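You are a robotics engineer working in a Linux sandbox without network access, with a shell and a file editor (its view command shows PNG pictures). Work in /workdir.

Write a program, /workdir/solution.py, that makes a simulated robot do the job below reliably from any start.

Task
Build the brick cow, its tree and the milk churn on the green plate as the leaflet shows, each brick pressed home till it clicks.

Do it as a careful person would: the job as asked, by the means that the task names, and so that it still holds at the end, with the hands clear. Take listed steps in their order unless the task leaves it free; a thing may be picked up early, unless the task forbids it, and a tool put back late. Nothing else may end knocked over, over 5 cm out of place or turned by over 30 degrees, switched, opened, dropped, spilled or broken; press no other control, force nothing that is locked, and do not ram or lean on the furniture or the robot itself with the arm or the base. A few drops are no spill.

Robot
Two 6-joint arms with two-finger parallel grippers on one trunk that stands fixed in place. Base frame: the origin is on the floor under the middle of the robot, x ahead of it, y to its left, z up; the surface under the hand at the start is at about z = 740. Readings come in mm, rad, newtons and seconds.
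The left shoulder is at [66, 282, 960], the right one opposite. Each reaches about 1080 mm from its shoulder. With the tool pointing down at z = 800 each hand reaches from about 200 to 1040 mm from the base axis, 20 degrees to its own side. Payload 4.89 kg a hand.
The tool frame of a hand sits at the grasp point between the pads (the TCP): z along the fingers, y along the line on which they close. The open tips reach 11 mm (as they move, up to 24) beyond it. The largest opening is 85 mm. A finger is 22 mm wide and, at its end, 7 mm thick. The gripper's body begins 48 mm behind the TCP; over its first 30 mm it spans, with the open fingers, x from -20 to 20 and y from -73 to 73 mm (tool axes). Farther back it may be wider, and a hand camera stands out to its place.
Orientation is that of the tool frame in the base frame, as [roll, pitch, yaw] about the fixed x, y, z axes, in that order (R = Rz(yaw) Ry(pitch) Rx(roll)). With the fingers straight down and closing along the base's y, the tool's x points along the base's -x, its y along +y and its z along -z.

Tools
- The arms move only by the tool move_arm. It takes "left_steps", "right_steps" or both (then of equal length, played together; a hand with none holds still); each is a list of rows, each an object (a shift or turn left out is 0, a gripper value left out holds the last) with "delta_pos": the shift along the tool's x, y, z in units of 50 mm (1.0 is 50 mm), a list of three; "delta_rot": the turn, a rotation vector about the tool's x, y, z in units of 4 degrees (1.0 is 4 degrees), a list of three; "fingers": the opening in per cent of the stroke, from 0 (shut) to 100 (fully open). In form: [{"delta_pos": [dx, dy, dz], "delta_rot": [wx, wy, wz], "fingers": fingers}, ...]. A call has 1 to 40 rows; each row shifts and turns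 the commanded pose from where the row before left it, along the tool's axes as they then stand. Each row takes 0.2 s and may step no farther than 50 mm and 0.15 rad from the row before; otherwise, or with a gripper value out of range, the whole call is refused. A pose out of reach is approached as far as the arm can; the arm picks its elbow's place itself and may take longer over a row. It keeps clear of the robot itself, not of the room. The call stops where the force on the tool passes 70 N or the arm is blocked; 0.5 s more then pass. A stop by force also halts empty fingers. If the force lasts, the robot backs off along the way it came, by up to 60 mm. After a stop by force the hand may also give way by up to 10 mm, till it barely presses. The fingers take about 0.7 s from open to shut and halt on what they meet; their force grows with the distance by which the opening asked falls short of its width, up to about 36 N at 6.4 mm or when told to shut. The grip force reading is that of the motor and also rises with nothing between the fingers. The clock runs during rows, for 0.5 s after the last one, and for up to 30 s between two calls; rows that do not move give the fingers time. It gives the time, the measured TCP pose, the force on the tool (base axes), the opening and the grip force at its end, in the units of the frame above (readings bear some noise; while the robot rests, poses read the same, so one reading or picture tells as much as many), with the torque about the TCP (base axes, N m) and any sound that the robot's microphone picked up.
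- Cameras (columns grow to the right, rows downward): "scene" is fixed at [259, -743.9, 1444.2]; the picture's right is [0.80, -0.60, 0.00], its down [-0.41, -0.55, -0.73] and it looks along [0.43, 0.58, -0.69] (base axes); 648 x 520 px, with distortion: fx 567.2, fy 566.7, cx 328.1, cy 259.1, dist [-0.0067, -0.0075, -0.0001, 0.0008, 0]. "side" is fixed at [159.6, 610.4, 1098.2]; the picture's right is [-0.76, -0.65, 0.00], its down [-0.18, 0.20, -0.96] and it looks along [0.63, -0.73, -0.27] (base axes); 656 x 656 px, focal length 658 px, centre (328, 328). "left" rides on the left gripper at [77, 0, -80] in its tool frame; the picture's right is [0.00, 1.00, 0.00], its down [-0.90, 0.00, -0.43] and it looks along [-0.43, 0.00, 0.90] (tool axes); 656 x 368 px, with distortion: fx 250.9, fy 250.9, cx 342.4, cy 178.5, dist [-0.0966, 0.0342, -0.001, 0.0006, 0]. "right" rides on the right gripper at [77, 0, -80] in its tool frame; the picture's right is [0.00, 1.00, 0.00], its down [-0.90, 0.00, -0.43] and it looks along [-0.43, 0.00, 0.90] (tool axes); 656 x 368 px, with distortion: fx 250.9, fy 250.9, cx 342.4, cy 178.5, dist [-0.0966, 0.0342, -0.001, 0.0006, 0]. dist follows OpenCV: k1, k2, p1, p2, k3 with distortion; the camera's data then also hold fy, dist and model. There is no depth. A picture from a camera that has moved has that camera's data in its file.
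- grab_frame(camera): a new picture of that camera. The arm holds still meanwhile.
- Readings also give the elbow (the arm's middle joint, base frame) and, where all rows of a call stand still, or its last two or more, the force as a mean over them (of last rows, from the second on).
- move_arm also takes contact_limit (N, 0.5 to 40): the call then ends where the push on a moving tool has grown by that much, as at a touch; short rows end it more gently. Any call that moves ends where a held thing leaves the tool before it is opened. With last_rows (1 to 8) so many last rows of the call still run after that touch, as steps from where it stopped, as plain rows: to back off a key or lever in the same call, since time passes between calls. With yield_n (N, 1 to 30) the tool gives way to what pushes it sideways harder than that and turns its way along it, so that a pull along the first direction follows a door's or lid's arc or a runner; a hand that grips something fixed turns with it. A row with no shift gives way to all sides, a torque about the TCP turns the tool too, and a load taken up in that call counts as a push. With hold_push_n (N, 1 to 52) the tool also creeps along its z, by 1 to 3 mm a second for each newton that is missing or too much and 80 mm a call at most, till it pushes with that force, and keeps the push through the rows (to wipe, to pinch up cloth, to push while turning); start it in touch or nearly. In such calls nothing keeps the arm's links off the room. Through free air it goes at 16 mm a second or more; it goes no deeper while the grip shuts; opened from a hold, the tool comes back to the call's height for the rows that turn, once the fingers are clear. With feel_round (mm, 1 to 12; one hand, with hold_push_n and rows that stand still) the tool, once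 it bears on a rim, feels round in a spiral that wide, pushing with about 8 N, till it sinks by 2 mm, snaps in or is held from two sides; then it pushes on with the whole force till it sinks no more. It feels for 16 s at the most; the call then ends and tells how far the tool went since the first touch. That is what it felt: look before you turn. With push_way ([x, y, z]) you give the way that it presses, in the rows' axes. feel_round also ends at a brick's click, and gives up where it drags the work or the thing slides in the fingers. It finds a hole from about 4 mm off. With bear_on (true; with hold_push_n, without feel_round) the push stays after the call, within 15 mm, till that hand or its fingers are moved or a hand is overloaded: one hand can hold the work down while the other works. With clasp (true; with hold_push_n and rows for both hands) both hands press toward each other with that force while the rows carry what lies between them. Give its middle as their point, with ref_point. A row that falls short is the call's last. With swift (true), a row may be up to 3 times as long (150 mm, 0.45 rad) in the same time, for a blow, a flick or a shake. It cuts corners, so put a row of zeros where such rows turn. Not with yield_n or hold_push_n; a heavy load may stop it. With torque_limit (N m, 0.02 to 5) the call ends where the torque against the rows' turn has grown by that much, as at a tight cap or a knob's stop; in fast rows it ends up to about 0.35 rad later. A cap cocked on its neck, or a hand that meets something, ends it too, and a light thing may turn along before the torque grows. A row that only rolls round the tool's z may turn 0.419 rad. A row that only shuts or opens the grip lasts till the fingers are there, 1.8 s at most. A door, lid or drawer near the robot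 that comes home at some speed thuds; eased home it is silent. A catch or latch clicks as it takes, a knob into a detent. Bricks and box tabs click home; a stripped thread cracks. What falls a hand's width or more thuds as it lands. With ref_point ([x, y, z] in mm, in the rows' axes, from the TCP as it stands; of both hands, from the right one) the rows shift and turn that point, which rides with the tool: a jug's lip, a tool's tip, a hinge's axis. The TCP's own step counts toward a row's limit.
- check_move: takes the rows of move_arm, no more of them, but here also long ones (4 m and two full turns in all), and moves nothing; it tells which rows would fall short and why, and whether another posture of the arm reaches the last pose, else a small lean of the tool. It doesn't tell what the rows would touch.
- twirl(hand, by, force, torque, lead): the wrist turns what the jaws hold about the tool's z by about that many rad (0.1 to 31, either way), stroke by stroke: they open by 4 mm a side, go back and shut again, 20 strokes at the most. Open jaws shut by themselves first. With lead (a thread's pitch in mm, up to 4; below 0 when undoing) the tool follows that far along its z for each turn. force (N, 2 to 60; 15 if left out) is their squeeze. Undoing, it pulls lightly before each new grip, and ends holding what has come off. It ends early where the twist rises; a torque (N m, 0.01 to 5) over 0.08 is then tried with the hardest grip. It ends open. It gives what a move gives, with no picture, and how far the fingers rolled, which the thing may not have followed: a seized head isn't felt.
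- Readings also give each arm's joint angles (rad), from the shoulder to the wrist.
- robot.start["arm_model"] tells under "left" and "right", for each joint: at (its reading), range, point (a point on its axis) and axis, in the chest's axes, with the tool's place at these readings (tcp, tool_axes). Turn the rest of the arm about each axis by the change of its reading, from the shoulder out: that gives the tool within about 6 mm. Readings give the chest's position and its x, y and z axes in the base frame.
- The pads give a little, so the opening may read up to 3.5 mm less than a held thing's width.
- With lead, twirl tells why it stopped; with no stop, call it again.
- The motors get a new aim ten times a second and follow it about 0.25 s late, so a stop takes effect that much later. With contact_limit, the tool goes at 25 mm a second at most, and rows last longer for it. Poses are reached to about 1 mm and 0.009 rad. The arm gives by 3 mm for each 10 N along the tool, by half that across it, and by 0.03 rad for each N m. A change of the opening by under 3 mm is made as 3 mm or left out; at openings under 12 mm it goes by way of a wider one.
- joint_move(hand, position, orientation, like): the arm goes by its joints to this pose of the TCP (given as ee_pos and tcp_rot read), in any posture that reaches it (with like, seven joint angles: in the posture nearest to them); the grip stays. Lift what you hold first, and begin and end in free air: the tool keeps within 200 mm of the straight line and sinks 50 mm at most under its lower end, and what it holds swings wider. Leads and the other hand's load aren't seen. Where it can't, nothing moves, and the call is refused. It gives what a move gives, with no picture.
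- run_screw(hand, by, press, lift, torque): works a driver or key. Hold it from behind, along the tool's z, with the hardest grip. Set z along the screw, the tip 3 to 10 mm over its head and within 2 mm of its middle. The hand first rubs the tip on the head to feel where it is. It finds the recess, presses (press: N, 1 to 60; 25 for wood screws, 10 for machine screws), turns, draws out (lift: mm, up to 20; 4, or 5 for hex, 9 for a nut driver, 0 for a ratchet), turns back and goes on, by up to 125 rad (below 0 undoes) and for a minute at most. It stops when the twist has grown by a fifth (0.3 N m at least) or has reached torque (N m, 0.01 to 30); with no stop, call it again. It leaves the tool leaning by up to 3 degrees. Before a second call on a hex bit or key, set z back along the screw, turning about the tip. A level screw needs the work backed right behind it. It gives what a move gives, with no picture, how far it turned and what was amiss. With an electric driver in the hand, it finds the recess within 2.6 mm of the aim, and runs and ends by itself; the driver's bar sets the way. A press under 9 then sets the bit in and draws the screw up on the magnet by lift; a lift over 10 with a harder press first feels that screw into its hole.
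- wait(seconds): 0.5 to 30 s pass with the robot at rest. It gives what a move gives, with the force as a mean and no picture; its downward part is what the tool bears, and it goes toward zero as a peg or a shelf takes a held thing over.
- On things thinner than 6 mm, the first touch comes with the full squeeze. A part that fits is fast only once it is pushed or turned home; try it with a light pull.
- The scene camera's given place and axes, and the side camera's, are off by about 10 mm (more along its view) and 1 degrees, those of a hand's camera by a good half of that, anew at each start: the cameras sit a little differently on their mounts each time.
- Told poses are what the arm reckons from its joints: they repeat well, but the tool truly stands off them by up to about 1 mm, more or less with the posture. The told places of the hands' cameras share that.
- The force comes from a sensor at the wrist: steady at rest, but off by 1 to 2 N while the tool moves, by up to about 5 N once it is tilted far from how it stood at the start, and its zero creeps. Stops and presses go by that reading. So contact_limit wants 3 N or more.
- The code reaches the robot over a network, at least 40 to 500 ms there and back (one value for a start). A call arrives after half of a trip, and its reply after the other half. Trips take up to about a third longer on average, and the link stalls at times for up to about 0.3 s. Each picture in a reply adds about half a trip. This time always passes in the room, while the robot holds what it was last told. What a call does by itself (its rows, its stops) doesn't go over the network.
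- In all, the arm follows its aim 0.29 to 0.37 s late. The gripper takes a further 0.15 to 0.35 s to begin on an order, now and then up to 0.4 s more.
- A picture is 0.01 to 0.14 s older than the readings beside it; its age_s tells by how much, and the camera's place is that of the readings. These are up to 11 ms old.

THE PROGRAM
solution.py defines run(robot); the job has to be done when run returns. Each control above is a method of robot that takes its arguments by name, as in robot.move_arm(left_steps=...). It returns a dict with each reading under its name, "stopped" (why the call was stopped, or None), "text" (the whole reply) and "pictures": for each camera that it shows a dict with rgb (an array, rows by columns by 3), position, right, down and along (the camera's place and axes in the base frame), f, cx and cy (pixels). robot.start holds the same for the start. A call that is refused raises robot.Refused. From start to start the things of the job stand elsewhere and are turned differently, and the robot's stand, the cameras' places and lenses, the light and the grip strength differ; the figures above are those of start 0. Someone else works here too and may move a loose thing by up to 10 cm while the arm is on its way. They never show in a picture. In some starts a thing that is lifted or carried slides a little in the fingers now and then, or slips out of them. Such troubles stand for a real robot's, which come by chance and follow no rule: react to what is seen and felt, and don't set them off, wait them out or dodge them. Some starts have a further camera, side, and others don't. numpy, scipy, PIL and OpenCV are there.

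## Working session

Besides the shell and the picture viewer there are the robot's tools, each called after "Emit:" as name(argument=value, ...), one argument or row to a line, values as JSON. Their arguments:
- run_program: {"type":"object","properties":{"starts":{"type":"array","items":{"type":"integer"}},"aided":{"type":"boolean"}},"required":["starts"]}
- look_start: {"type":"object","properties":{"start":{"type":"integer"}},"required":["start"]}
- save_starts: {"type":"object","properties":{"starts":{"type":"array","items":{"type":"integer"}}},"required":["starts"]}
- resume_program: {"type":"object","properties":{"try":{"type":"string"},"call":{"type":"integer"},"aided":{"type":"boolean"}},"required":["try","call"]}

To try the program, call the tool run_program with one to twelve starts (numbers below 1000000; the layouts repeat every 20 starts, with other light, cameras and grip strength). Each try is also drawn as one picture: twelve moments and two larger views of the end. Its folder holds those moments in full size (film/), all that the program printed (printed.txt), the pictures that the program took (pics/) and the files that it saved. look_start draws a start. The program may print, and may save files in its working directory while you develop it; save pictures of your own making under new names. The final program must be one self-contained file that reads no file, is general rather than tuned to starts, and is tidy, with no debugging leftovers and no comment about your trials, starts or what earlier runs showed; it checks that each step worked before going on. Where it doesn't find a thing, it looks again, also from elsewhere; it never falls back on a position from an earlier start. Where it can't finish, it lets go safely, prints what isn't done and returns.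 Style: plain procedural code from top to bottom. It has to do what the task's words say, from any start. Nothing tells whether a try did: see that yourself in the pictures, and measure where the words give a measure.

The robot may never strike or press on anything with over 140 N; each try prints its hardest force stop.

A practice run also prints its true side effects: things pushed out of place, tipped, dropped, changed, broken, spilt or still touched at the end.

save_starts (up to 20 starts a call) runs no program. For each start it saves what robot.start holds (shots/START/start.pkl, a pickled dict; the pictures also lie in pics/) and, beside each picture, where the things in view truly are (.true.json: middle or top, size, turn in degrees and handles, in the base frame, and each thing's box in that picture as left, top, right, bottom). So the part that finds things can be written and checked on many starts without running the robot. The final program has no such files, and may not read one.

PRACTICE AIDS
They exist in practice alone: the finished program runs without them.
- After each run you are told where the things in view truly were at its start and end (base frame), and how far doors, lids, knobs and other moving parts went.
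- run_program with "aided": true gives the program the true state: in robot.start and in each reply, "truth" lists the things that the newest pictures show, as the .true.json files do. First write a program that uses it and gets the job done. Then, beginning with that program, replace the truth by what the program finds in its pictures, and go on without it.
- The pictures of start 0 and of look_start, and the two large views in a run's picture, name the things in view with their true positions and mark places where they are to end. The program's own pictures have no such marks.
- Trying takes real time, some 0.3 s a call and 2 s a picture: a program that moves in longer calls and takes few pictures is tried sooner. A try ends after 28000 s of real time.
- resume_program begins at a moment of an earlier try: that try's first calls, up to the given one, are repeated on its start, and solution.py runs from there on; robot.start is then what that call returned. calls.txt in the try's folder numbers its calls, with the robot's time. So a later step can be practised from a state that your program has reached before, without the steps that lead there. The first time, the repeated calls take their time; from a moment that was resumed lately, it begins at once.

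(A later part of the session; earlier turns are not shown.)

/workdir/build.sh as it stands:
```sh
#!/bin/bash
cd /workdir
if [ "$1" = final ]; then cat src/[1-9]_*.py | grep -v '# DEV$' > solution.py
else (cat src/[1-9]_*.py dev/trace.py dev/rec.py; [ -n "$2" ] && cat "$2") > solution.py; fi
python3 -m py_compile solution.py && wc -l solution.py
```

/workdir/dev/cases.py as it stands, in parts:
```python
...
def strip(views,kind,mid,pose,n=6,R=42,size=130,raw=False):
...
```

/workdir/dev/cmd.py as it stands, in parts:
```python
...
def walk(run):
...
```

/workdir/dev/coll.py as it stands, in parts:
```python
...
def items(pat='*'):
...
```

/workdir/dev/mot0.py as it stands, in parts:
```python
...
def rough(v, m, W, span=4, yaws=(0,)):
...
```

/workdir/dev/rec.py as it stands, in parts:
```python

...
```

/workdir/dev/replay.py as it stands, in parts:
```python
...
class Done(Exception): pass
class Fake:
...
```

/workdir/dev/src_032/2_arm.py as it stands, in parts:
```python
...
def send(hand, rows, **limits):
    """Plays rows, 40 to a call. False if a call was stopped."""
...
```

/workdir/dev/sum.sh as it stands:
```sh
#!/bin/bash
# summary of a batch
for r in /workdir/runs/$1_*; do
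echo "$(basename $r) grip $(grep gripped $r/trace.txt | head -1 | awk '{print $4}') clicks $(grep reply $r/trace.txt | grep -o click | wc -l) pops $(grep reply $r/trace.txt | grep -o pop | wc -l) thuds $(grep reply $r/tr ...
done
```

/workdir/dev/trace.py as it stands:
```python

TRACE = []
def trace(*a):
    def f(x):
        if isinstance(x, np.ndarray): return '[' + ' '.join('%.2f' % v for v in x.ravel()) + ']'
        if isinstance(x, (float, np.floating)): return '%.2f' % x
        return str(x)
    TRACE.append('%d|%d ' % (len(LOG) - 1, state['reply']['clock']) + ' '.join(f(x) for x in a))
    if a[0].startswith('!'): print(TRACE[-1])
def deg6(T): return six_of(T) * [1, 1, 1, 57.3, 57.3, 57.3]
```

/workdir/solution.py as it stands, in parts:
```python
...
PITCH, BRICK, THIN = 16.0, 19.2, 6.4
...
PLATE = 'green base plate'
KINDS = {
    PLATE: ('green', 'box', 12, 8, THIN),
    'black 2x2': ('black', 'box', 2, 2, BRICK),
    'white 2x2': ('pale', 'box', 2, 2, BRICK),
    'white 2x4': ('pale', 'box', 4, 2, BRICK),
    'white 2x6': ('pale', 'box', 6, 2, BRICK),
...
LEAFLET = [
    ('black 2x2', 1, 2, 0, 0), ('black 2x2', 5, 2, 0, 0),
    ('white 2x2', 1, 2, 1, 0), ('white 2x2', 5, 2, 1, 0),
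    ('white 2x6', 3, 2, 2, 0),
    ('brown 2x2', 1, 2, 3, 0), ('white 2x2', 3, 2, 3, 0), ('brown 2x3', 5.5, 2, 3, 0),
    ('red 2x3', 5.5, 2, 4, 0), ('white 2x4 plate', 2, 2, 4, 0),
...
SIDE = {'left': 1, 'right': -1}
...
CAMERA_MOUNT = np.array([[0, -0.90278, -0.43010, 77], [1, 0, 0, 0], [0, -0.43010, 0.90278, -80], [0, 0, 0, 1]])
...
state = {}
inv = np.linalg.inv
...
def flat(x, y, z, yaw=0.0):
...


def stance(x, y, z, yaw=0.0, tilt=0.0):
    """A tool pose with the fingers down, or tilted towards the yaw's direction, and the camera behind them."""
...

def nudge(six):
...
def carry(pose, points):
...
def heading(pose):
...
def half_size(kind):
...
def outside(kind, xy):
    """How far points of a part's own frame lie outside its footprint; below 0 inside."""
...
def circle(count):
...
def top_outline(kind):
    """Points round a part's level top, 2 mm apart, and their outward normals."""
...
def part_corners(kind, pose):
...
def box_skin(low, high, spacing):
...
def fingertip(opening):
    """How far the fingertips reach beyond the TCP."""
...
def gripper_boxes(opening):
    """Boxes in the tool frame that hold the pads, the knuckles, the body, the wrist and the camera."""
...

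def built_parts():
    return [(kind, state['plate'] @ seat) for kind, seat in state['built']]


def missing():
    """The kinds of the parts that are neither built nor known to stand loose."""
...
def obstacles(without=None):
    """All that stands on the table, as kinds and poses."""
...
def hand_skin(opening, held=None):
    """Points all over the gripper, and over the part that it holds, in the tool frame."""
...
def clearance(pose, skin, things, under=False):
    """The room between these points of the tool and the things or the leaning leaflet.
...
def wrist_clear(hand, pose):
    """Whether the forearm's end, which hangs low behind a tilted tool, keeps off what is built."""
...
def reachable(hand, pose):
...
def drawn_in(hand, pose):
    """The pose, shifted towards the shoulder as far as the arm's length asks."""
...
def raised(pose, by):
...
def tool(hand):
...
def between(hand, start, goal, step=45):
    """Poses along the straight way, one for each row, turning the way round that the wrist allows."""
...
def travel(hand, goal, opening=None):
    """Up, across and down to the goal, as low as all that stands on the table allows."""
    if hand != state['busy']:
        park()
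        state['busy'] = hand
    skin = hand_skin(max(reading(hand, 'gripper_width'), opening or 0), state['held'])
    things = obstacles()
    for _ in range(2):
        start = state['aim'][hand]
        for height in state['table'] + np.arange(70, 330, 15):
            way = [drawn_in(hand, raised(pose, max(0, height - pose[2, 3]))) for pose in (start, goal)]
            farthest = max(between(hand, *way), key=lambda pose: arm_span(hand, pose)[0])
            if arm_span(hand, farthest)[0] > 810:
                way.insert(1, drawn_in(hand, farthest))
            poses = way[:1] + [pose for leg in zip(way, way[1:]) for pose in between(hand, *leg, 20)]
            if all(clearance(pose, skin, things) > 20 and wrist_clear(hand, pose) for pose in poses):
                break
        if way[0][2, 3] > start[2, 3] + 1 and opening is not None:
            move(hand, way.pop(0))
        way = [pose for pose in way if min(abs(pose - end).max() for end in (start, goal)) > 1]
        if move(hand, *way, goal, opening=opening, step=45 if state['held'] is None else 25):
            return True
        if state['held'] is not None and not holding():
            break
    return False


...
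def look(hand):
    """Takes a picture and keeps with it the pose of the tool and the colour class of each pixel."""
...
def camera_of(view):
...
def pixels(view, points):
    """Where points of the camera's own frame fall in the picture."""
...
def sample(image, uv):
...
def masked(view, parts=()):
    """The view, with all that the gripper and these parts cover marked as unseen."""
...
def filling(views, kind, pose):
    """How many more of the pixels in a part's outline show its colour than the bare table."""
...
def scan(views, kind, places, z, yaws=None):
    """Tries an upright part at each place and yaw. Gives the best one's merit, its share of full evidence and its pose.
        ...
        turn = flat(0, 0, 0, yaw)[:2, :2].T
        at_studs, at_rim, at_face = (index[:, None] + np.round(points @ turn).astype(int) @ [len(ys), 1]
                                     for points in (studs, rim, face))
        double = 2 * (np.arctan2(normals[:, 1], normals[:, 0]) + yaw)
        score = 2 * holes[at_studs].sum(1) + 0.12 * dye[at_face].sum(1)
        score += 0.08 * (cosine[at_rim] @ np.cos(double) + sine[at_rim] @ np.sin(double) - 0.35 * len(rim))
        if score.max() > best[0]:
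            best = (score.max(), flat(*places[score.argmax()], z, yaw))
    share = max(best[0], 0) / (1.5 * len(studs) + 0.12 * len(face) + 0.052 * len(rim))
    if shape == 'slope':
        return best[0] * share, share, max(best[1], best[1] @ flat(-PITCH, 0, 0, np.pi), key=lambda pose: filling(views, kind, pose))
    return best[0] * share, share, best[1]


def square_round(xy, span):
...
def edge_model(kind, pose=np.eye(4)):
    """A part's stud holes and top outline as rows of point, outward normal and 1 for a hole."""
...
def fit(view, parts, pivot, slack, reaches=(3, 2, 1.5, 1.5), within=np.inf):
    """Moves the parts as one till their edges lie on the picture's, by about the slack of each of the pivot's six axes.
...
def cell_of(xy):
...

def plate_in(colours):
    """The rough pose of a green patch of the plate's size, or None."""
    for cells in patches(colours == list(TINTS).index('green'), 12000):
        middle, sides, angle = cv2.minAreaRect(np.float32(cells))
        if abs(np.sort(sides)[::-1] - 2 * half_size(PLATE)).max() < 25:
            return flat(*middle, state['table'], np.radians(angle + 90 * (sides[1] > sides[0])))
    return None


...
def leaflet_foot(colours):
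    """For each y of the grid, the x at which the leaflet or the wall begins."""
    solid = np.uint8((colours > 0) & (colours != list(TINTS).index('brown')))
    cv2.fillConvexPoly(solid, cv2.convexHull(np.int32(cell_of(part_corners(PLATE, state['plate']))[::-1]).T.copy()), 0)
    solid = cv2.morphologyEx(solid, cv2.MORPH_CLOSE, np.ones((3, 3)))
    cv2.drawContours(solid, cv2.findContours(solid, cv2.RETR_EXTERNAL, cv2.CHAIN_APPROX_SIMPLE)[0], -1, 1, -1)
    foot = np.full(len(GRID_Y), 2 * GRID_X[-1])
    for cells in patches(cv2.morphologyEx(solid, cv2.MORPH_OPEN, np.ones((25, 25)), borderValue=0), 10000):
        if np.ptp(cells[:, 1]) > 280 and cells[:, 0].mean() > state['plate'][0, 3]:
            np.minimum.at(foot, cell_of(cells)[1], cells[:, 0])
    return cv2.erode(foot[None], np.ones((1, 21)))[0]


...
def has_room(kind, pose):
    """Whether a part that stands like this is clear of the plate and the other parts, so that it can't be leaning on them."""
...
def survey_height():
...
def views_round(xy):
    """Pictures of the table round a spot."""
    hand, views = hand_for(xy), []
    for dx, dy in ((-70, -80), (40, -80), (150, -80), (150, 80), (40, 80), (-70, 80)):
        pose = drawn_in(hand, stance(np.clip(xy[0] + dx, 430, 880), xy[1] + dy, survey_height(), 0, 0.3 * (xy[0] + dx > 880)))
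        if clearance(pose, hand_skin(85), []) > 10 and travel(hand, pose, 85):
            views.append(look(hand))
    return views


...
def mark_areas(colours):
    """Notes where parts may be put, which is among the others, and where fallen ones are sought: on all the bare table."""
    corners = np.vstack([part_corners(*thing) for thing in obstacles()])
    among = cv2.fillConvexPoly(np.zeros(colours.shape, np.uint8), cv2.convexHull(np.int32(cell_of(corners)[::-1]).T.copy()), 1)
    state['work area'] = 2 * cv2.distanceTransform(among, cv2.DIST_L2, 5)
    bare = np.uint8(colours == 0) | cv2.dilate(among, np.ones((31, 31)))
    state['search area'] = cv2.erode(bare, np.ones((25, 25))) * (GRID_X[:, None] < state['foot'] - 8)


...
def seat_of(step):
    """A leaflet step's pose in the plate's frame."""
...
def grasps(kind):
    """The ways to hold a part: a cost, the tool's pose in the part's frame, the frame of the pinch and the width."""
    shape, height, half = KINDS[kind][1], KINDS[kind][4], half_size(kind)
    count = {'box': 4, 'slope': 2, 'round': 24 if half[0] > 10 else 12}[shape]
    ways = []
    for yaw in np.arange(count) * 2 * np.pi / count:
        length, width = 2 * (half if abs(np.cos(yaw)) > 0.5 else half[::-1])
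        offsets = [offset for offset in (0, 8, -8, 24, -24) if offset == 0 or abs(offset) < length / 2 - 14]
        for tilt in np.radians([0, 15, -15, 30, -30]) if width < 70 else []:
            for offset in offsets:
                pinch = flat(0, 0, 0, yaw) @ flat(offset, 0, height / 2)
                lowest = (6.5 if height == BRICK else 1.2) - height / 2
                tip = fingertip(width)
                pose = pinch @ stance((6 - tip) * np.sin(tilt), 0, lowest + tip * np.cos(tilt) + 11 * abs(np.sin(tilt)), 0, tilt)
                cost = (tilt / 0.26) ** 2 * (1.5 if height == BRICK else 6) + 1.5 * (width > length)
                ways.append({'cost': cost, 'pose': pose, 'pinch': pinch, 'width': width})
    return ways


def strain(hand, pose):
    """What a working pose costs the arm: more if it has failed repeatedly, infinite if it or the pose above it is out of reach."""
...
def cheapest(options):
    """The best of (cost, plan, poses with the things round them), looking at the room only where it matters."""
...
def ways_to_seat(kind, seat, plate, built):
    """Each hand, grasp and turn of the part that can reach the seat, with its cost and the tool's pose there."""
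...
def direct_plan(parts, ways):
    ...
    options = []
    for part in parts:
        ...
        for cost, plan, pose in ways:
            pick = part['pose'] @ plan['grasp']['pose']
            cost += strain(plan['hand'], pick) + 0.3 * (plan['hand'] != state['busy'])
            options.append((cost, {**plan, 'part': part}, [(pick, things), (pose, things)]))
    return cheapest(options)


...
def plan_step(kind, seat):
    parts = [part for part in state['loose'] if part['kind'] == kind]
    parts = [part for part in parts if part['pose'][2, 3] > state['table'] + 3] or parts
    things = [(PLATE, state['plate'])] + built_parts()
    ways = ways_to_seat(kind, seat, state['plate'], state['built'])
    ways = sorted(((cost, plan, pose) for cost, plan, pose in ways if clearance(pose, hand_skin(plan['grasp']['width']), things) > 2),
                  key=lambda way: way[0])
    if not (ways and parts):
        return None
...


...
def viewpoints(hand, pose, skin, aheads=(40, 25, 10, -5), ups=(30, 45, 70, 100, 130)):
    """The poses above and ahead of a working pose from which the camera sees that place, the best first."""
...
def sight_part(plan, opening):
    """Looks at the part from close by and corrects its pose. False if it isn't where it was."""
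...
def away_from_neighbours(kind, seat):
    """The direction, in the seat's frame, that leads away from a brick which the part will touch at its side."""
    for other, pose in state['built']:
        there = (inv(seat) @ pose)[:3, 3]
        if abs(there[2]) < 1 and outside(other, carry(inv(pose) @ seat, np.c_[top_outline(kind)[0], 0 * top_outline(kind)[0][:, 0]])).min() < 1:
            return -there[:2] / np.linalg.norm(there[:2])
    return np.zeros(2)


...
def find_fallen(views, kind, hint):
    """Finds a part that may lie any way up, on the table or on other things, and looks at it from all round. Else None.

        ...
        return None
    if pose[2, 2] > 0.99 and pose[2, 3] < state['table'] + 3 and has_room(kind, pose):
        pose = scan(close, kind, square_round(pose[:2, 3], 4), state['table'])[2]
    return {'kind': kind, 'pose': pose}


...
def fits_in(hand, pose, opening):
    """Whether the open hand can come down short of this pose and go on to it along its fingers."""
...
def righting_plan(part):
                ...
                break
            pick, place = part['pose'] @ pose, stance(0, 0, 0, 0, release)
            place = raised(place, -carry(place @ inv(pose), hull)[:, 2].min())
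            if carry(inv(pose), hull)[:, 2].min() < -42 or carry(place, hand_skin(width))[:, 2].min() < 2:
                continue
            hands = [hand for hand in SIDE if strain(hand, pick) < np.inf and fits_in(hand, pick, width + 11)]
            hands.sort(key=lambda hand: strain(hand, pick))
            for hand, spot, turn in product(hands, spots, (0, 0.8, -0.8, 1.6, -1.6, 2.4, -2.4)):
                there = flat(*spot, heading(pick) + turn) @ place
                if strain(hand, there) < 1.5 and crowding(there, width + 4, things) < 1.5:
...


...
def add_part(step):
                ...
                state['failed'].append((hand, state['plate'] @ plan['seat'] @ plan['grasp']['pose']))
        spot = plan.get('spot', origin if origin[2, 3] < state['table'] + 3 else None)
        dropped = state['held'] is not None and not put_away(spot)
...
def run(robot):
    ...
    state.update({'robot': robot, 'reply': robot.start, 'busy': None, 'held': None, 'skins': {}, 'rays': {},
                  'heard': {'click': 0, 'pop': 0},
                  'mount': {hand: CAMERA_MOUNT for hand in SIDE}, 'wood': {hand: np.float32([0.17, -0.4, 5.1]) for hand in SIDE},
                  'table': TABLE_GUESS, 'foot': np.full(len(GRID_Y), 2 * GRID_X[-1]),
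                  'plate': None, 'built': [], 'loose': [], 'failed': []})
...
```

```bash
cd /workdir; cat > dev/lint.py <<'E'
import ast,sys,builtins
src=open('/workdir/solution.py').read();t=ast.parse(src)
loads={n.id for n in ast.walk(t) if isinstance(n,ast.Name) and isinstance(n.ctx,ast.Load)}
top=set()
for n in t.body:
    if isinstance(n,ast.FunctionDef):
        assert n.name not in top,n.name
        top.add(n.name)
    elif isinstance(n,ast.Assign): top|={x.id for g in n.targets for x in ast.walk(g) if isinstance(x,ast.Name)}
    elif isinstance(n,(ast.Import,ast.ImportFrom)): top|={a.asname or a.name for a in n.names}
print('unused top',top-loads)
for f in t.body:
    if isinstance(f,ast.FunctionDef):
        st={n.id for n in ast.walk(f) if isinstance(n,ast.Name) and isinstance(n.ctx,ast.Store)}|{a.arg for a in ast.walk(f) if isinstance(a,ast.arg)}|{n.name for n in ast.walk(f) if isinstance(n,(ast.FunctionDef,ast.ExceptHandler)) and n is not f and n.name}
        ld={n.id for n in ast.walk(f) if isinstance(n,ast.Name) and isinstance(n.ctx,ast.Load)}
        if st-ld-{'_'}: print(f.name,'unused',st-ld-{'_'})
        if ld-st-top-set(dir(builtins)): print(f.name,'undefined',ld-st-top-set(dir(builtins)))
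        if st&top: print(f.name,'shadows',st&top)
import re
keys=set(re.findall(r"state\['([a-z ]+)'\]",src));print({k:len(re.findall(r"'%s'"%k,src)) for k in keys})
print('triple blank',[src[:m.start()].count('\n') for m in re.finditer(r'\n\n\n\n',src)])
E
python3 dev/lint.py; awk '{ if (length($0)>125) print FNR": "$0 }' solution.py
```

```text
unused top {'run'}
direct_plan shadows {'pick'}
righting_plan shadows {'pick'}
{'foot': 8, 'table': 27, 'built': 17, 'rays': 4, 'robot': 3, 'wood': 3, 'loose': 18, 'mount': 5, 'held': 21, 'skins': 5, 'work area': 2, 'misses': 4, 'reply': 5, 'busy': 9, 'aim': 15, 'heard': 12, 'search area': 2, 'plate': 38, 'failed': 5, 'plate lost': 4}
triple blank []
215:         state['skins'][opening] = np.vstack([box_skin(*box, 3 if i < 2 else 8) for i, box in enumerate(gripper_boxes(opening))])
219:     return np.vstack([state['skins'][opening], carry(held['grip'], box_skin((*-half, 0), (*half, KINDS[held['kind']][4]), 7))])
316:     """Goes through the poses in straight lines, resting at each. The rows count from the last aim, which a pressing tool lags behind."""
538:         return best[0] * share, share, max(best[1], best[1] @ flat(-PITCH, 0, 0, np.pi), key=lambda pose: filling(views, kind, pose))
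704:     """Whether a part that stands like this is clear of the plate and the other parts, so that it can't be leaning on them."""
706:     return all(outside(other, carry(inv(place), points)).min() > 3 for other, place in obstacles() if place[2, 3] < state['table'] + 3)
762:         pose = drawn_in(hand, stance(np.clip(xy[0] + dx, 430, 880), xy[1] + dy, survey_height(), 0, 0.3 * (xy[0] + dx > 880)))
775:         pose = next((pose for pose in poses if clearance(pose, hand_skin(85), obstacles()) > 25 and wrist_clear(hand, pose)), None)
788:             state['plate'] = scan(views, PLATE, square_round(rough[:2, 3], 20), state['table'], yaw + np.radians(np.arange(-4, 4.1)))[2]
804:         seen = [inv(camera_of(view)) @ pose @ nudge(fit(view, [(PLATE, pose)], pose, (10, 10, 10, 0.1, 0.1, 0.1), (4, 3, 2, 2, 1.5, 1.5))[0])
823:     among = cv2.fillConvexPoly(np.zeros(colours.shape, np.uint8), cv2.convexHull(np.int32(cell_of(corners)[::-1]).T.copy()), 1)
880:                 pose = pinch @ stance((6 - tip) * np.sin(tilt), 0, lowest + tip * np.cos(tilt) + 11 * abs(np.sin(tilt)), 0, tilt)
887:     """What a working pose costs the arm: more if it has failed repeatedly, infinite if it or the pose above it is out of reach."""
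960:             cost = 0.5 * grasp['cost'] + 0.1 * np.hypot(*grasp['pinch'][:2, 3]) + sum(strain(hand, stop) for stop, _ in stops)
987:     gaps = [outside(part['kind'], carry(inv(part['pose']), part_corners(other['kind'], other['pose']))).min() for other in others]
1001:     ways = sorted(((cost, plan, pose) for cost, plan, pose in ways if clearance(pose, hand_skin(plan['grasp']['width']), things) > 2),
1015:     """The best hand and pose for resting the shut fingertips on the studs at this pose, tilted ones by their edge; or None."""
1030:         best = cheapest((cost, plan, [(pose, things)]) for cost, plan, pose in ways_to_seat(step[0], seat_of(step), plate, built))
1044:         if reachable(hand, there) and all(clearance(one, skin, things) > 8 for one in [above] + between(hand, above, there, 15)):
1054:     there = next(viewpoints(hand, pose, hand_skin(opening), aheads, (45, 65, 90, 120, 160)), drawn_in(hand, raised(pose, 160)))
1057:     view = masked(look(hand), [(other, pose) for other, pose in built_parts() if pose[2, 3] + KINDS[other][4] > part['pose'][2, 3]])
1081:     opening = width + next((more for more in (14, 10) if clearance(part['pose'] @ grasp['pose'], hand_skin(width + more), things) > 4), 7)
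1157:     """Frees the hand: puts its part on this spot of the table or, failing that, on another. False if the part has slipped out."""
1211:         if abs(there[2]) < 1 and outside(other, carry(inv(pose) @ seat, np.c_[top_outline(kind)[0], 0 * top_outline(kind)[0][:, 0]])).min() < 1:
1243:     """From so far over the seat, pushes down in small steps till the force is reached or no more joints than allowed are open.
1263:     """Presses at the plan's pose, with the shut fingertips or, if its grasp has a width, with a new grip. Gives the height left."""
1286:             level = max(seat[2, 3] + KINDS[kind][4] for kind, seat in state['built'] if outside(kind, (inv(seat) @ foot)[:2, 3]) < 0)
1291:     """None, or the slant of the push on a part that juts out beyond the legs: the nose's leans towards them, a horn's is straight."""
1351:     if np.hypot(*(tool(plan['hand']) - seat)[:2, 3]) > 50 or not sight_part({**plan, 'part': part}, plan['grasp']['width'] + 14):
1391:         votes = sum(sample(picture, pixels(view, carry(inv(camera_of(view)), rows))) for view, picture in zip(views, pictures))
1393:         votes = gaussian_filter(votes.reshape(grid.shape[:3]), (1.5, 1.5, 1), mode='nearest') - 0.004 * (grid[..., 2] - state['table'])
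1402:     near = sample(labels.astype(np.float32), pixels(view, local + box_skin((-6, -6, 0), (6, 6, 0), 2))[None].round()).astype(int)
1412:     """For a part's top and for its underside: above 0 if rings show where this pose has them, below 0 if not, 0 if no view faces it."""
1462:             best = least_squares(misses, np.zeros(6), args=(start,), x_scale=(1, 1, 1, 0.05, 0.05, 0.05), max_nfev=25, ftol=1e-3)
1476:         tries, least = {(other, floor) for other, *_ in LEAFLET[len(state['built']):] if KINDS[other][0] == KINDS[kind][0]}, 0.6
1602:     ends = [lifted @ flat(0, 0, -25)] + [flat(*shift, 6) @ lifted for reach in (20, 35, 50, 65) for shift in reach * circle(12)]
1633:         part = next(filter(None, (find_fallen(views, kind, hints.pop(kind, None)) for kind in dict.fromkeys(missing()))), None)
1652:     """Takes stock round a spot and accounts for all parts. One that still seems to stand where it was doubted gets a closer look."""
1719:                   'mount': {hand: CAMERA_MOUNT for hand in SIDE}, 'wood': {hand: np.float32([0.17, -0.4, 5.1]) for hand in SIDE},
```

```bash
cd /workdir; cat > /tmp/tidy.py <<'E'
import glob
files={f:open(f).read() for f in sorted(glob.glob('/workdir/src/*.py'))}
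def rep(a,b):
    hits=[f for f,s in files.items() if a in s]
    assert len(hits)==1 and files[hits[0]].count(a)==1,(a,hits)
    files[hits[0]]=files[hits[0]].replace(a,b)

rep("""        state['skins'][opening] = np.vstack([box_skin(*box, 3 if i < 2 else 8) for i, box in enumerate(gripper_boxes(opening))])
    if held is None:
        return state['skins'][opening]
    half = half_size(held['kind'])
    return np.vstack([state['skins'][opening], carry(held['grip'], box_skin((*-half, 0), (*half, KINDS[held['kind']][4]), 7))])
""","""        boxes = gripper_boxes(opening)
        state['skins'][opening] = np.vstack([box_skin(*box, 3 if i < 2 else 8) for i, box in enumerate(boxes)])
    if held is None:
        return state['skins'][opening]
    half, height = half_size(held['kind']), KINDS[held['kind']][4]
    return np.vstack([state['skins'][opening], carry(held['grip'], box_skin((*-half, 0), (*half, height), 7))])
""")
rep('''    """Goes through the poses in straight lines, resting at each. The rows count from the last aim, which a pressing tool lags behind."""
''','''    """Goes through the poses in straight lines, resting at each. False if it is stopped or falls short.

    The rows count from the last aim, which a pressing tool lags behind."""
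''')
rep("""    share = max(best[0], 0) / (1.5 * len(studs) + 0.12 * len(face) + 0.052 * len(rim))
    if shape == 'slope':
        return best[0] * share, share, max(best[1], best[1] @ flat(-PITCH, 0, 0, np.pi), key=lambda pose: filling(views, kind, pose))
    return best[0] * share, share, best[1]
""","""    score, pose = best
    share = max(score, 0) / (1.5 * len(studs) + 0.12 * len(face) + 0.052 * len(rim))
    if shape == 'slope':
        pose = max(pose, pose @ flat(-PITCH, 0, 0, np.pi), key=lambda way_round: filling(views, kind, way_round))
    return score * share, share, pose
""")
rep('''    """Whether a part that stands like this is clear of the plate and the other parts, so that it can't be leaning on them."""
''','''    """Whether a part that stands like this is clear of the plate and the other parts, and so can't be leaning."""
''')
rep("""    return all(outside(other, carry(inv(place), points)).min() > 3 for other, place in obstacles() if place[2, 3] < state['table'] + 3)
""","""    return all(outside(other, carry(inv(place), points)).min() > 3 for other, place in obstacles() if on_table(place))
""")
rep("""def built_parts():
""","""def on_table(pose):
    return pose[2, 3] < state['table'] + 3


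def built_parts():
""")
rep("""    parts = [part for part in parts if part['pose'][2, 3] > state['table'] + 3] or parts
""","""    parts = [part for part in parts if not on_table(part['pose'])] or parts
""")
rep("""    if pose[2, 2] > 0.99 and pose[2, 3] < state['table'] + 3 and has_room(kind, pose):
""","""    if pose[2, 2] > 0.99 and on_table(pose) and has_room(kind, pose):
""")
rep("""origin if origin[2, 3] < state['table'] + 3 else None)""","""origin if on_table(origin) else None)""")
rep("""    for dx, dy in ((-70, -80), (40, -80), (150, -80), (150, 80), (40, 80), (-70, 80)):
        pose = drawn_in(hand, stance(np.clip(xy[0] + dx, 430, 880), xy[1] + dy, survey_height(), 0, 0.3 * (xy[0] + dx > 880)))
""","""    for x, y in xy + np.array([(-70, -80), (40, -80), (150, -80), (150, 80), (40, 80), (-70, 80)]):
        pose = drawn_in(hand, stance(np.clip(x, 430, 880), y, survey_height(), 0, 0.3 * (x > 880)))
""")
rep("""        pose = next((pose for pose in poses if clearance(pose, hand_skin(85), obstacles()) > 25 and wrist_clear(hand, pose)), None)
""","""        clear = (pose for pose in poses if clearance(pose, hand_skin(85), obstacles()) > 25 and wrist_clear(hand, pose))
        pose = next(clear, None)
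""")
rep("""            state['plate'] = scan(views, PLATE, square_round(rough[:2, 3], 20), state['table'], yaw + np.radians(np.arange(-4, 4.1)))[2]
""","""            yaws = yaw + np.radians(np.arange(-4, 4.1))
            state['plate'] = scan(views, PLATE, square_round(rough[:2, 3], 20), state['table'], yaws)[2]
""")
rep("""    for _ in range(2):
        seen = [inv(camera_of(view)) @ pose @ nudge(fit(view, [(PLATE, pose)], pose, (10, 10, 10, 0.1, 0.1, 0.1), (4, 3, 2, 2, 1.5, 1.5))[0])
""","""    slack, reaches = (10, 10, 10, 0.1, 0.1, 0.1), (4, 3, 2, 2, 1.5, 1.5)
    for _ in range(2):
        seen = [inv(camera_of(view)) @ pose @ nudge(fit(view, [(PLATE, pose)], pose, slack, reaches)[0])
""")
rep("""    corners = np.vstack([part_corners(*thing) for thing in obstacles()])
    among = cv2.fillConvexPoly(np.zeros(colours.shape, np.uint8), cv2.convexHull(np.int32(cell_of(corners)[::-1]).T.copy()), 1)
""","""    corners = np.vstack([part_corners(*thing) for thing in obstacles()])
    among = cv2.fillConvexPoly(np.zeros(colours.shape, np.uint8), polygon_round(corners), 1)
""")
rep("""    cv2.fillConvexPoly(solid, cv2.convexHull(np.int32(cell_of(part_corners(PLATE, state['plate']))[::-1]).T.copy()), 0)
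""","""    cv2.fillConvexPoly(solid, polygon_round(part_corners(PLATE, state['plate'])), 0)
""")
rep("""def plate_in(colours):
""","""def polygon_round(points):
    return cv2.convexHull(np.int32(cell_of(points)[::-1]).T.copy())


def plate_in(colours):
""")
rep("""                tip = fingertip(width)
                pose = pinch @ stance((6 - tip) * np.sin(tilt), 0, lowest + tip * np.cos(tilt) + 11 * abs(np.sin(tilt)), 0, tilt)
""","""                tip, sine = fingertip(width), np.sin(tilt)
                pose = pinch @ stance((6 - tip) * sine, 0, lowest + tip * np.cos(tilt) + 11 * abs(sine), 0, tilt)
""")
rep('''    """What a working pose costs the arm: more if it has failed repeatedly, infinite if it or the pose above it is out of reach."""
''','''    """What a working pose costs the arm: more if it has failed repeatedly, infinite if it is out of reach."""
''')
rep("""            cost = 0.5 * grasp['cost'] + 0.1 * np.hypot(*grasp['pinch'][:2, 3]) + sum(strain(hand, stop) for stop, _ in stops)
""","""            cost = 0.5 * grasp['cost'] + 0.1 * np.hypot(*grasp['pinch'][:2, 3])
            cost += sum(strain(hand, stop) for stop, _ in stops)
""")
rep("""    gaps = [outside(part['kind'], carry(inv(part['pose']), part_corners(other['kind'], other['pose']))).min() for other in others]
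""","""    gaps = [outside(part['kind'], carry(inv(part['pose']), part_corners(other['kind'], other['pose']))).min()
            for other in others]
""")
rep("""    ways = ways_to_seat(kind, seat, state['plate'], state['built'])
    ways = sorted(((cost, plan, pose) for cost, plan, pose in ways if clearance(pose, hand_skin(plan['grasp']['width']), things) > 2),
                  key=lambda way: way[0])
""","""    ways = [(cost, plan, pose) for cost, plan, pose in ways_to_seat(kind, seat, state['plate'], state['built'])
            if clearance(pose, hand_skin(plan['grasp']['width']), things) > 2]
    ways.sort(key=lambda way: way[0])
""")
rep('''    """The best hand and pose for resting the shut fingertips on the studs at this pose, tilted ones by their edge; or None."""
''','''    """The best way to rest the shut fingertips on the studs at this pose, tilted ones by their edge; or None."""
''')
rep("""        best = cheapest((cost, plan, [(pose, things)]) for cost, plan, pose in ways_to_seat(step[0], seat_of(step), plate, built))
""","""        ways = ways_to_seat(step[0], seat_of(step), plate, built)
        best = cheapest((cost, plan, [(pose, things)]) for cost, plan, pose in ways)
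""")
rep("""        if reachable(hand, there) and all(clearance(one, skin, things) > 8 for one in [above] + between(hand, above, there, 15)):
""","""        way = [above] + between(hand, above, there, 15)
        if reachable(hand, there) and all(clearance(one, skin, things) > 8 for one in way):
""")
rep("""    there = next(viewpoints(hand, pose, hand_skin(opening), aheads, (45, 65, 90, 120, 160)), drawn_in(hand, raised(pose, 160)))
    if not travel(hand, there, opening):
        return False
    view = masked(look(hand), [(other, pose) for other, pose in built_parts() if pose[2, 3] + KINDS[other][4] > part['pose'][2, 3]])
""","""    good = viewpoints(hand, pose, hand_skin(opening), aheads, (45, 65, 90, 120, 160))
    if not travel(hand, next(good, drawn_in(hand, raised(pose, 160))), opening):
        return False
    higher = [(other, place) for other, place in built_parts() if place[2, 3] + KINDS[other][4] > part['pose'][2, 3]]
    view = masked(look(hand), higher)
""")
rep("""    opening = width + next((more for more in (14, 10) if clearance(part['pose'] @ grasp['pose'], hand_skin(width + more), things) > 4), 7)
""","""    roomy = (more for more in (14, 10) if clearance(part['pose'] @ grasp['pose'], hand_skin(width + more), things) > 4)
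    opening = width + next(roomy, 7)
""")
rep('''    """Frees the hand: puts its part on this spot of the table or, failing that, on another. False if the part has slipped out."""
''','''    """Puts the held part on this spot of the table or, failing that, on another. False if it has slipped out."""
''')
rep("""    for other, pose in state['built']:
        there = (inv(seat) @ pose)[:3, 3]
        if abs(there[2]) < 1 and outside(other, carry(inv(pose) @ seat, np.c_[top_outline(kind)[0], 0 * top_outline(kind)[0][:, 0]])).min() < 1:
""","""    rim = carry(seat, edge_model(kind)[:, :3])
    for other, pose in state['built']:
        there = (inv(seat) @ pose)[:3, 3]
        if abs(there[2]) < 1 and outside(other, carry(inv(pose), rim)).min() < 1:
""")
rep('''    """From so far over the seat, pushes down in small steps till the force is reached or no more joints than allowed are open.

    Eases off and gives the height left. On a part that juts out the push has a lean, and ends if it levers a joint open."""
''','''    """From so far over the seat, pushes down in small steps, eases off and gives the height left.

    It ends when the force is reached or no more joints than allowed are open.
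    On a part that juts out the push has a lean, and ends if it levers a joint open."""
''')
rep('''    """Presses at the plan's pose, with the shut fingertips or, if its grasp has a width, with a new grip. Gives the height left."""
''','''    """Presses at the plan's pose with the shut fingertips, or a new grip if it has a width. Gives the height left."""
''')
rep("""            level = max(seat[2, 3] + KINDS[kind][4] for kind, seat in state['built'] if outside(kind, (inv(seat) @ foot)[:2, 3]) < 0)
""","""            stack = [(kind, seat) for kind, seat in state['built'] if outside(kind, (inv(seat) @ foot)[:2, 3]) < 0]
            level = max(seat[2, 3] + KINDS[kind][4] for kind, seat in stack)
""")
rep('''    """None, or the slant of the push on a part that juts out beyond the legs: the nose's leans towards them, a horn's is straight."""
''','''    """The slant of the push on a part that juts out beyond the legs, else None.

    On the nose it leans towards the legs, on a horn it is straight."""
''')
rep("""    if np.hypot(*(tool(plan['hand']) - seat)[:2, 3]) > 50 or not sight_part({**plan, 'part': part}, plan['grasp']['width'] + 14):
""","""    near = np.hypot(*(tool(plan['hand']) - seat)[:2, 3]) <= 50
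    if not (near and sight_part({**plan, 'part': part}, plan['grasp']['width'] + 14)):
""")
rep("""        votes = sum(sample(picture, pixels(view, carry(inv(camera_of(view)), rows))) for view, picture in zip(views, pictures))
        votes = votes * state['search area'][cell_of(rows)]
        votes = gaussian_filter(votes.reshape(grid.shape[:3]), (1.5, 1.5, 1), mode='nearest') - 0.004 * (grid[..., 2] - state['table'])
""","""        votes = sum(sample(picture, pixels(view, carry(inv(camera_of(view)), rows)))
                    for view, picture in zip(views, pictures))
        votes = (votes * state['search area'][cell_of(rows)]).reshape(grid.shape[:3])
        votes = gaussian_filter(votes, (1.5, 1.5, 1), mode='nearest') - 0.004 * (grid[..., 2] - state['table'])
""")
rep("""    near = sample(labels.astype(np.float32), pixels(view, local + box_skin((-6, -6, 0), (6, 6, 0), 2))[None].round()).astype(int)
""","""    spots = pixels(view, local + box_skin((-6, -6, 0), (6, 6, 0), 2))
    near = sample(labels.astype(np.float32), spots[None].round()).astype(int)
""")
rep('''    """For a part's top and for its underside: above 0 if rings show where this pose has them, below 0 if not, 0 if no view faces it."""
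''','''    """For a part's top and underside: above 0 if rings show where this pose has them, below 0 if not, 0 if unseen."""
''')
rep("""            best = least_squares(misses, np.zeros(6), args=(start,), x_scale=(1, 1, 1, 0.05, 0.05, 0.05), max_nfev=25, ftol=1e-3)
""","""            best = least_squares(misses, np.zeros(6), args=(start,), x_scale=(1, 1, 1, 0.05, 0.05, 0.05),
                                 max_nfev=25, ftol=1e-3)
""")
rep("""        tries, least = {(other, floor) for other, *_ in LEAFLET[len(state['built']):] if KINDS[other][0] == KINDS[kind][0]}, 0.6
""","""        unbuilt = {other for other, *_ in LEAFLET[len(state['built']):]}
        tries, least = [(other, floor) for other in sorted(unbuilt) if KINDS[other][0] == KINDS[kind][0]], 0.6
""")
rep("""    ends = [lifted @ flat(0, 0, -25)] + [flat(*shift, 6) @ lifted for reach in (20, 35, 50, 65) for shift in reach * circle(12)]
""","""    ends = [lifted @ flat(0, 0, -25)]
    ends += [flat(*shift, 6) @ lifted for reach in (20, 35, 50, 65) for shift in reach * circle(12)]
""")
rep("""        part = next(filter(None, (find_fallen(views, kind, hints.pop(kind, None)) for kind in dict.fromkeys(missing()))), None)
""","""        finds = (find_fallen(views, kind, hints.pop(kind, None)) for kind in dict.fromkeys(missing()))
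        part = next(filter(None, finds), None)
""")
rep('''    """Takes stock round a spot and accounts for all parts. One that still seems to stand where it was doubted gets a closer look."""
''','''    """Takes stock round a spot and accounts for all parts.

    One that still seems to stand where it was doubted gets a closer look."""
''')
rep("""                  'heard': {'click': 0, 'pop': 0},
                  'mount': {hand: CAMERA_MOUNT for hand in SIDE}, 'wood': {hand: np.float32([0.17, -0.4, 5.1]) for hand in SIDE},
""","""                  'heard': {'click': 0, 'pop': 0}, 'mount': {hand: CAMERA_MOUNT for hand in SIDE},
                  'wood': {hand: np.float32([0.17, -0.4, 5.1]) for hand in SIDE},
""")
rep("""            pick = part['pose'] @ plan['grasp']['pose']
            cost += strain(plan['hand'], pick) + 0.3 * (plan['hand'] != state['busy'])
            options.append((cost, {**plan, 'part': part}, [(pick, things), (pose, things)]))
""","""            taking = part['pose'] @ plan['grasp']['pose']
            cost += strain(plan['hand'], taking) + 0.3 * (plan['hand'] != state['busy'])
            options.append((cost, {**plan, 'part': part}, [(taking, things), (pose, things)]))
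""")
rep("""            pick, place = part['pose'] @ pose, stance(0, 0, 0, 0, release)
""","""            taking, place = part['pose'] @ pose, stance(0, 0, 0, 0, release)
""")
rep("""            hands = [hand for hand in SIDE if strain(hand, pick) < np.inf and fits_in(hand, pick, width + 11)]
            hands.sort(key=lambda hand: strain(hand, pick))
""","""            hands = [hand for hand in SIDE if strain(hand, taking) < np.inf and fits_in(hand, taking, width + 11)]
            hands.sort(key=lambda hand: strain(hand, taking))
""")
rep("""heading(pick) + turn""","""heading(taking) + turn""")
for f,s in files.items(): open(f,'w').write(s)
E
python3 /tmp/tidy.py && ./build.sh final && python3 dev/lint.py; awk '{ if (length($0)>120) print FNR": "$0 }' solution.py
```

```text
1770 solution.py
unused top {'run'}
{'aim': 15, 'mount': 5, 'built': 17, 'work area': 2, 'loose': 18, 'search area': 2, 'held': 21, 'reply': 5, 'heard': 12, 'robot': 3, 'misses': 4, 'plate': 38, 'rays': 4, 'plate lost': 4, 'failed': 5, 'foot': 8, 'skins': 5, 'table': 24, 'busy': 9, 'wood': 3}
triple blank []
18: # Bright rings by their inner and outer radius and how far out they are compared: a stud's top and a tube on an underside.
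190:     return boxes + [((-20, -75, -103), (20, 75, -48)), ((-56, -45, -300), (45, 45, -84)), ((38, -22, -116), (97, 22, -84))]
230:     Room above a thing counts threefold. Room under it counts only if asked, less what it takes to lift a part off studs."""
243:                 room = min(room, np.maximum(beside, above).min(), np.maximum(beside + 3.2, above - 3 * STUD_HEIGHT).min())
422:             'image': cv2.GaussianBlur(16 * np.sqrt(rgb + 4), (0, 0), 0.6), 'colour': np.uint8(np.argmin(misfit, axis=0)),
524:     holes = from_above(views, xs, ys, z + height + STUD_HEIGHT, lambda view, uv: ring_layer(view, uv, *STUD_RING) - 0.25)[0]
616:             miss, *moved = [((pixels(view, carry(start @ nudge(unknowns + step), model[:, :3])) - spots) * across).sum(1)
664:         uv = pixels(view, carry(inv(camera_of(view)) @ plate, np.c_[points + by * normals, np.full(len(points), 5)]))[None]
730:     shown = cv2.erode(cv2.morphologyEx(np.uint8(colours >= 0), cv2.MORPH_CLOSE, np.ones((61, 61))), np.ones((35, 35))) > 0
731:     state['loose'] = [part for part in state['loose'] if not shown[cell_of(part['pose'][:2, 3])] or still_there(views, part)]
781:     """Pictures of a point from these sides, each given as the tool's turn from the arm's line, its tilt and the distance."""
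823:             return np.concatenate([six_of(inv(plate @ nudge(both[6:])) @ view['tool'] @ CAMERA_MOUNT @ nudge(both) @ pose)
836:     """Notes where parts may be put, which is among the others, and where fallen ones are sought: on all the bare table."""
906:     failures = sum(hand == other and abs((pose - there) * (60, 60, 60, 1)).max() < 7 for other, there in state['failed'])
1213:     return max(viewpoints(hand, pose, hand_skin(held['width'], held)), key=shown, default=drawn_in(hand, raised(pose, 130)))
1249:         if not (move(hand, aside, step=10, contact_limit=6) and move(hand, raised(pose, HOVER) @ to_tool) and holding()):
1362:     if pose is None or not line_up(pose @ flat(*held['pinch'][:2, :2] @ offset, 0), away_from_neighbours(kind, seat), studs):
1374:     """Whether the part that has just slipped out stands square on its seat. If it stands askew there, it counts as loose."""
1400:     """For each pixel: 1 where the part's colour shows and nothing known accounts for it, -1 where the part isn't, else 0."""
1436:     unsure = cv2.dilate(cv2.morphologyEx(np.uint8((votes == 0) & ~patch), cv2.MORPH_OPEN, np.ones((4, 4))), np.ones((9, 9)))
1468:     """Fits the part's outline to the views, starting from each face that it could lie on. Gives the pose and its misfit."""
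1495:     fits = [(misfit - 12 * rings_seen(views, kind, pose).sum(), misfit, pose) for misfit, pose in fits if misfit < least + 6]
1501:     """The part that plainly stands upright at a point, or None. On the bare table it may be another one of that colour."""
1517:     Where the views don't show it clearly, it is sought at the hint. What stands there may prove to be of another kind."""
1553:     """The ways to close the fingers on a lying part, square to its faces or not: a cost, the pinch's frame and the width."""
1639:     """Takes a lying part to a free spot, turning it towards upright. Gives the point where its middle should then be."""
```

```bash
cd /workdir; cat > dev/same.py <<'E'
import sys,os,types,io,contextlib,json;sys.path.insert(0,'/workdir/dev')
from replay import *
from multiprocessing import Pool
def flat_(x):
    if isinstance(x,dict): return [v for k in sorted(x) for v in flat_(x[k])]
    if isinstance(x,(list,tuple)): return [v for y in x for v in flat_(y)]
    return [] if isinstance(x,str) else [float(x)]
class Cmp(Fake):
    def __getattr__(s,name):
        call=Fake.__getattr__(s,name)
        def c(**kw):
            if s.i+1<len(s.L):
                n,k,r=s.L[s.i+1];a,b=flat_(k),flat_(kw)
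                if n!=name or len(a)!=len(b) or (a and np.abs(np.array(a)-b).max()>1e-4): s.diff=s.i+1;raise Done()
            return call(**kw)
        return c
def one(run):
    src=open('/workdir/solution.py').read();m=types.ModuleType('m');exec(compile(src,'final','exec'),m.__dict__)
    f=Cmp(run);f.diff=None;o=io.StringIO()
    try:
        with contextlib.redirect_stdout(o): m.run(f)
    except Done: pass
    return '%s calls %d of %d, first difference %s %s'%(run,f.i,len(f.L)-1,f.diff,o.getvalue().strip())
if __name__=='__main__':
    with Pool(2) as P:
        for o in P.imap(one,sys.argv[1:]): print(o,flush=True)
E
dev/sum.sh 029 | cut -c1-250; time python3 dev/same.py $(ls runs | grep '^029_' | head -6)
```

```text
029_start106 grip 22.30 clicks 20 pops 0 thuds 0 t 581|867: 134 no click black 2x2;259 no click white 2x2;341 no click red 2x3;
029_start107 grip 25.60 clicks 20 pops 0 thuds 0 t 571|927: 168 no click white 2x2;183 no click from above white 2x2;
029_start108 grip 42.10 clicks 20 pops 0 thuds 0 t 526|909: 
029_start109 grip 30.30 clicks 20 pops 0 thuds 0 t 574|977: 471 put back grey round;
029_start110 grip 21.70 clicks 20 pops 0 thuds 1 t 568|917: 90 put back black 2x2;311 no click white 2x4 plate;456 dropped grey round;543 put back lime 2x2;
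029_start111 grip 24.80 clicks 20 pops 0 thuds 0 t 557|900: 420 standing yellow round yellow round;496 put back brown round;
029_start112 grip 21.10 clicks 20 pops 0 thuds 0 t 615|876: 199 dropped brown 2x2;295 dropped white 2x2;550 put back brown round;
029_start113 grip 32.60 clicks 20 pops 0 thuds 0 t 635|1118: 159 no click white 2x2;216 no click white 2x6;343 no click white 2x4 plate;471 no click yellow round;471 put back yellow round;502 put back brown round;
029_start114 grip 42.80 clicks 20 pops 0 thuds 1 t 569|835: 158 put back white 2x2;362 dropped brown 2x4;
029_start115 grip 41.10 clicks 21 pops 1 thuds 1 t 621|938: 230 put back brown 2x3;377 dropped pink slope;401 righting right;424 plate found;445 put back pink slope;481 firm up {'click': 14, 'pop': 1} 0;
029_start116 grip 35.90 clicks 20 pops 0 thuds 0 t 556|991: 174 put back white 2x6;226 no click brown 2x2;424 dropped yellow round;
029_start117 grip 20.20 clicks 20 pops 0 thuds 0 t 559|926: 319 no click white 2x4 plate;
029_start106 calls 585 of 585, first difference None The cow, the tree and the churn are built.
029_start107 calls 575 of 575, first difference None The cow, the tree and the churn are built.
029_start108 calls 530 of 530, first difference None The cow, the tree and the churn are built.
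029_start109 calls 578 of 578, first difference None The cow, the tree and the churn are built.
029_start110 calls 572 of 572, first difference None The cow, the tree and the churn are built.
029_start111 calls 561 of 561, first difference None The cow, the tree and the churn are built.
real	2m36.041s
user	4m49.588s
sys	0m2.340s
```

```bash
cd /workdir; cp -r src dev/src_033; cat dev/rec.py | head -50; cat > dev/refuse.py <<'E'


_line_up = line_up


def line_up(pose, away, studs):
    if len(state['built']) == 1:
        send(state['held']['hand'], [{'delta_pos': [0, 0, -3]}])
    return _line_up(pose, away, studs)
E
./build.sh dev dev/refuse.py
```

```text
# ---------------------------------------------------------------- dev recorder
import pickle as _pickle, traceback as _tb, time as _time
_run = run
LOG = []
class _Rec:
    def __init__(s, robot):
        s.robot = robot; s.start = robot.start; s.Refused = robot.Refused
        LOG.append(('start', {}, s.slim(robot.start)))
    def slim(s, r):
        r = {k: v for k, v in r.items() if k != 'text'}
        r['pictures'] = {c: {k: v for k, v in p.items() if k != 'rgb'} for c, p in r.get('pictures', {}).items()}
        return r
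    def __getattr__(s, name):
        def call(**kw):
            try:
                r = getattr(s.robot, name)(**kw)
            except s.Refused as e:
                LOG.append((name, kw, {'refused': str(e)})); raise
            LOG.append((name, kw, s.slim(r)))
            return r
        return call
def run(robot):
    t0 = _time.time()
    try:
        _run(_Rec(robot))
    except Exception:
        _tb.print_exc()
        print(_tb.format_exc()[-600:])
    _pickle.dump(LOG, open('log.pkl', 'wb'))
    open('trace.txt', 'w').write('\n'.join(TRACE))
    print('calls', len(LOG), 'real s', round(_time.time() - t0))
1857 solution.py
```

Emit:
run_program(
  starts=[180],
  aided=true,
)

```text
start 180: the program ran to its end; ended at 229 s after 139 calls; force stops 0; side effects: none; picture: runs/033_start180/film.png
truly, at the start (base frame, mm): green base plate middle [662.0, -116.0, 745.0], turned 34.0 degrees; black two-by-two brick middle [726.0, 323.0, 752.0], turned -10.0 degrees; black two-by-two brick middle [663.0, -407.0, 752.0], turned -46.0 degrees; white two-by-two brick middle [694.0, -486.0, 752.0], turned 137.0 degrees; white two-by-two brick middle [917.0, 185.0, 752.0], turned 135.0 degrees; white two-by-six brick middle [937.0, 48.0, 752.0], turned 92.0 degrees; brown two-by-two brick middle [727.0, 46.0, 752.0], turned 88.0 degrees; white two-by-two brick middle [590.0, 152.0, 752.0], turned -167.0 degrees; brown two-by-three brick middle [675.0, 220.0, 752.0], turned 168.0 degrees; white two-by-four building plate middle [803.0, 44.0, 745.0], turned -130.0 degrees; red two-by-three brick middle [637.0, 55.0, 752.0], turned 40.0 degrees; white two-by-four brick middle [661.0, -343.0, 752.0], turned -171.0 degrees; brown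 two-by-four brick middle [829.0, 183.0, 752.0], turned 179.0 degrees; pink two-by-two sloped brick middle [626.0, -562.0, 752.0], turned 172.0 degrees; yellow round brick middle [570.0, -513.0, 752.0], turned 98.0 degrees; yellow round brick middle [720.0, -266.0, 752.0], turned 82.0 degrees
truly, at the end (base frame, mm): green base plate middle [662.0, -116.0, 745.0], turned 34.0 degrees; black two-by-two brick middle [580.0, 10.0, 752.0], turned -56.0 degrees; black two-by-two brick middle [711.0, -45.0, 758.0], turned 34.0 degrees; white two-by-two brick middle [694.0, -486.0, 752.0], turned 137.0 degrees; white two-by-two brick middle [917.0, 185.0, 752.0], turned 135.0 degrees; white two-by-six brick middle [937.0, 48.0, 752.0], turned 92.0 degrees; brown two-by-two brick middle [727.0, 46.0, 752.0], turned 88.0 degrees; white two-by-two brick middle [590.0, 152.0, 752.0], turned -167.0 degrees; brown two-by-three brick middle [675.0, 220.0, 752.0], turned 168.0 degrees; white two-by-four building plate middle [803.0, 44.0, 745.0], turned -130.0 degrees; red two-by-three brick middle [637.0, 55.0, 752.0], turned 40.0 degrees; white two-by-four brick middle [661.0, -343.0, 752.0], turned -171.0 degrees; brown two-by-four brick middle [829.0, 183.0, 752.0], turned 179.0 degrees; pink two-by-two sloped brick middle [626.0, -562.0, 752.0], turned 172.0 degrees; yellow round brick middle [570.0, -513.0, 752.0], turned 98.0 degrees; yellow round brick middle [720.0, -266.0, 752.0], turned 82.0 degrees
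118|184 !put back black 2x2
The robot refused a move: row 1 steps farther than a row can; nothing moved
Not done: black 2x2, white 2x2, white 2x2, white 2x6, brown 2x2, white 2x2, brown 2x3, red 2x3, white 2x4 plate, white 2x4, brown 2x4, pink slope, yellow round, yellow round, brown round, grey round, brown round, lime 4x4 plate, lime 2x2
calls 140 real s 108
```

```bash
cd /workdir; ./build.sh dev
```

```text
1848 solution.py
```

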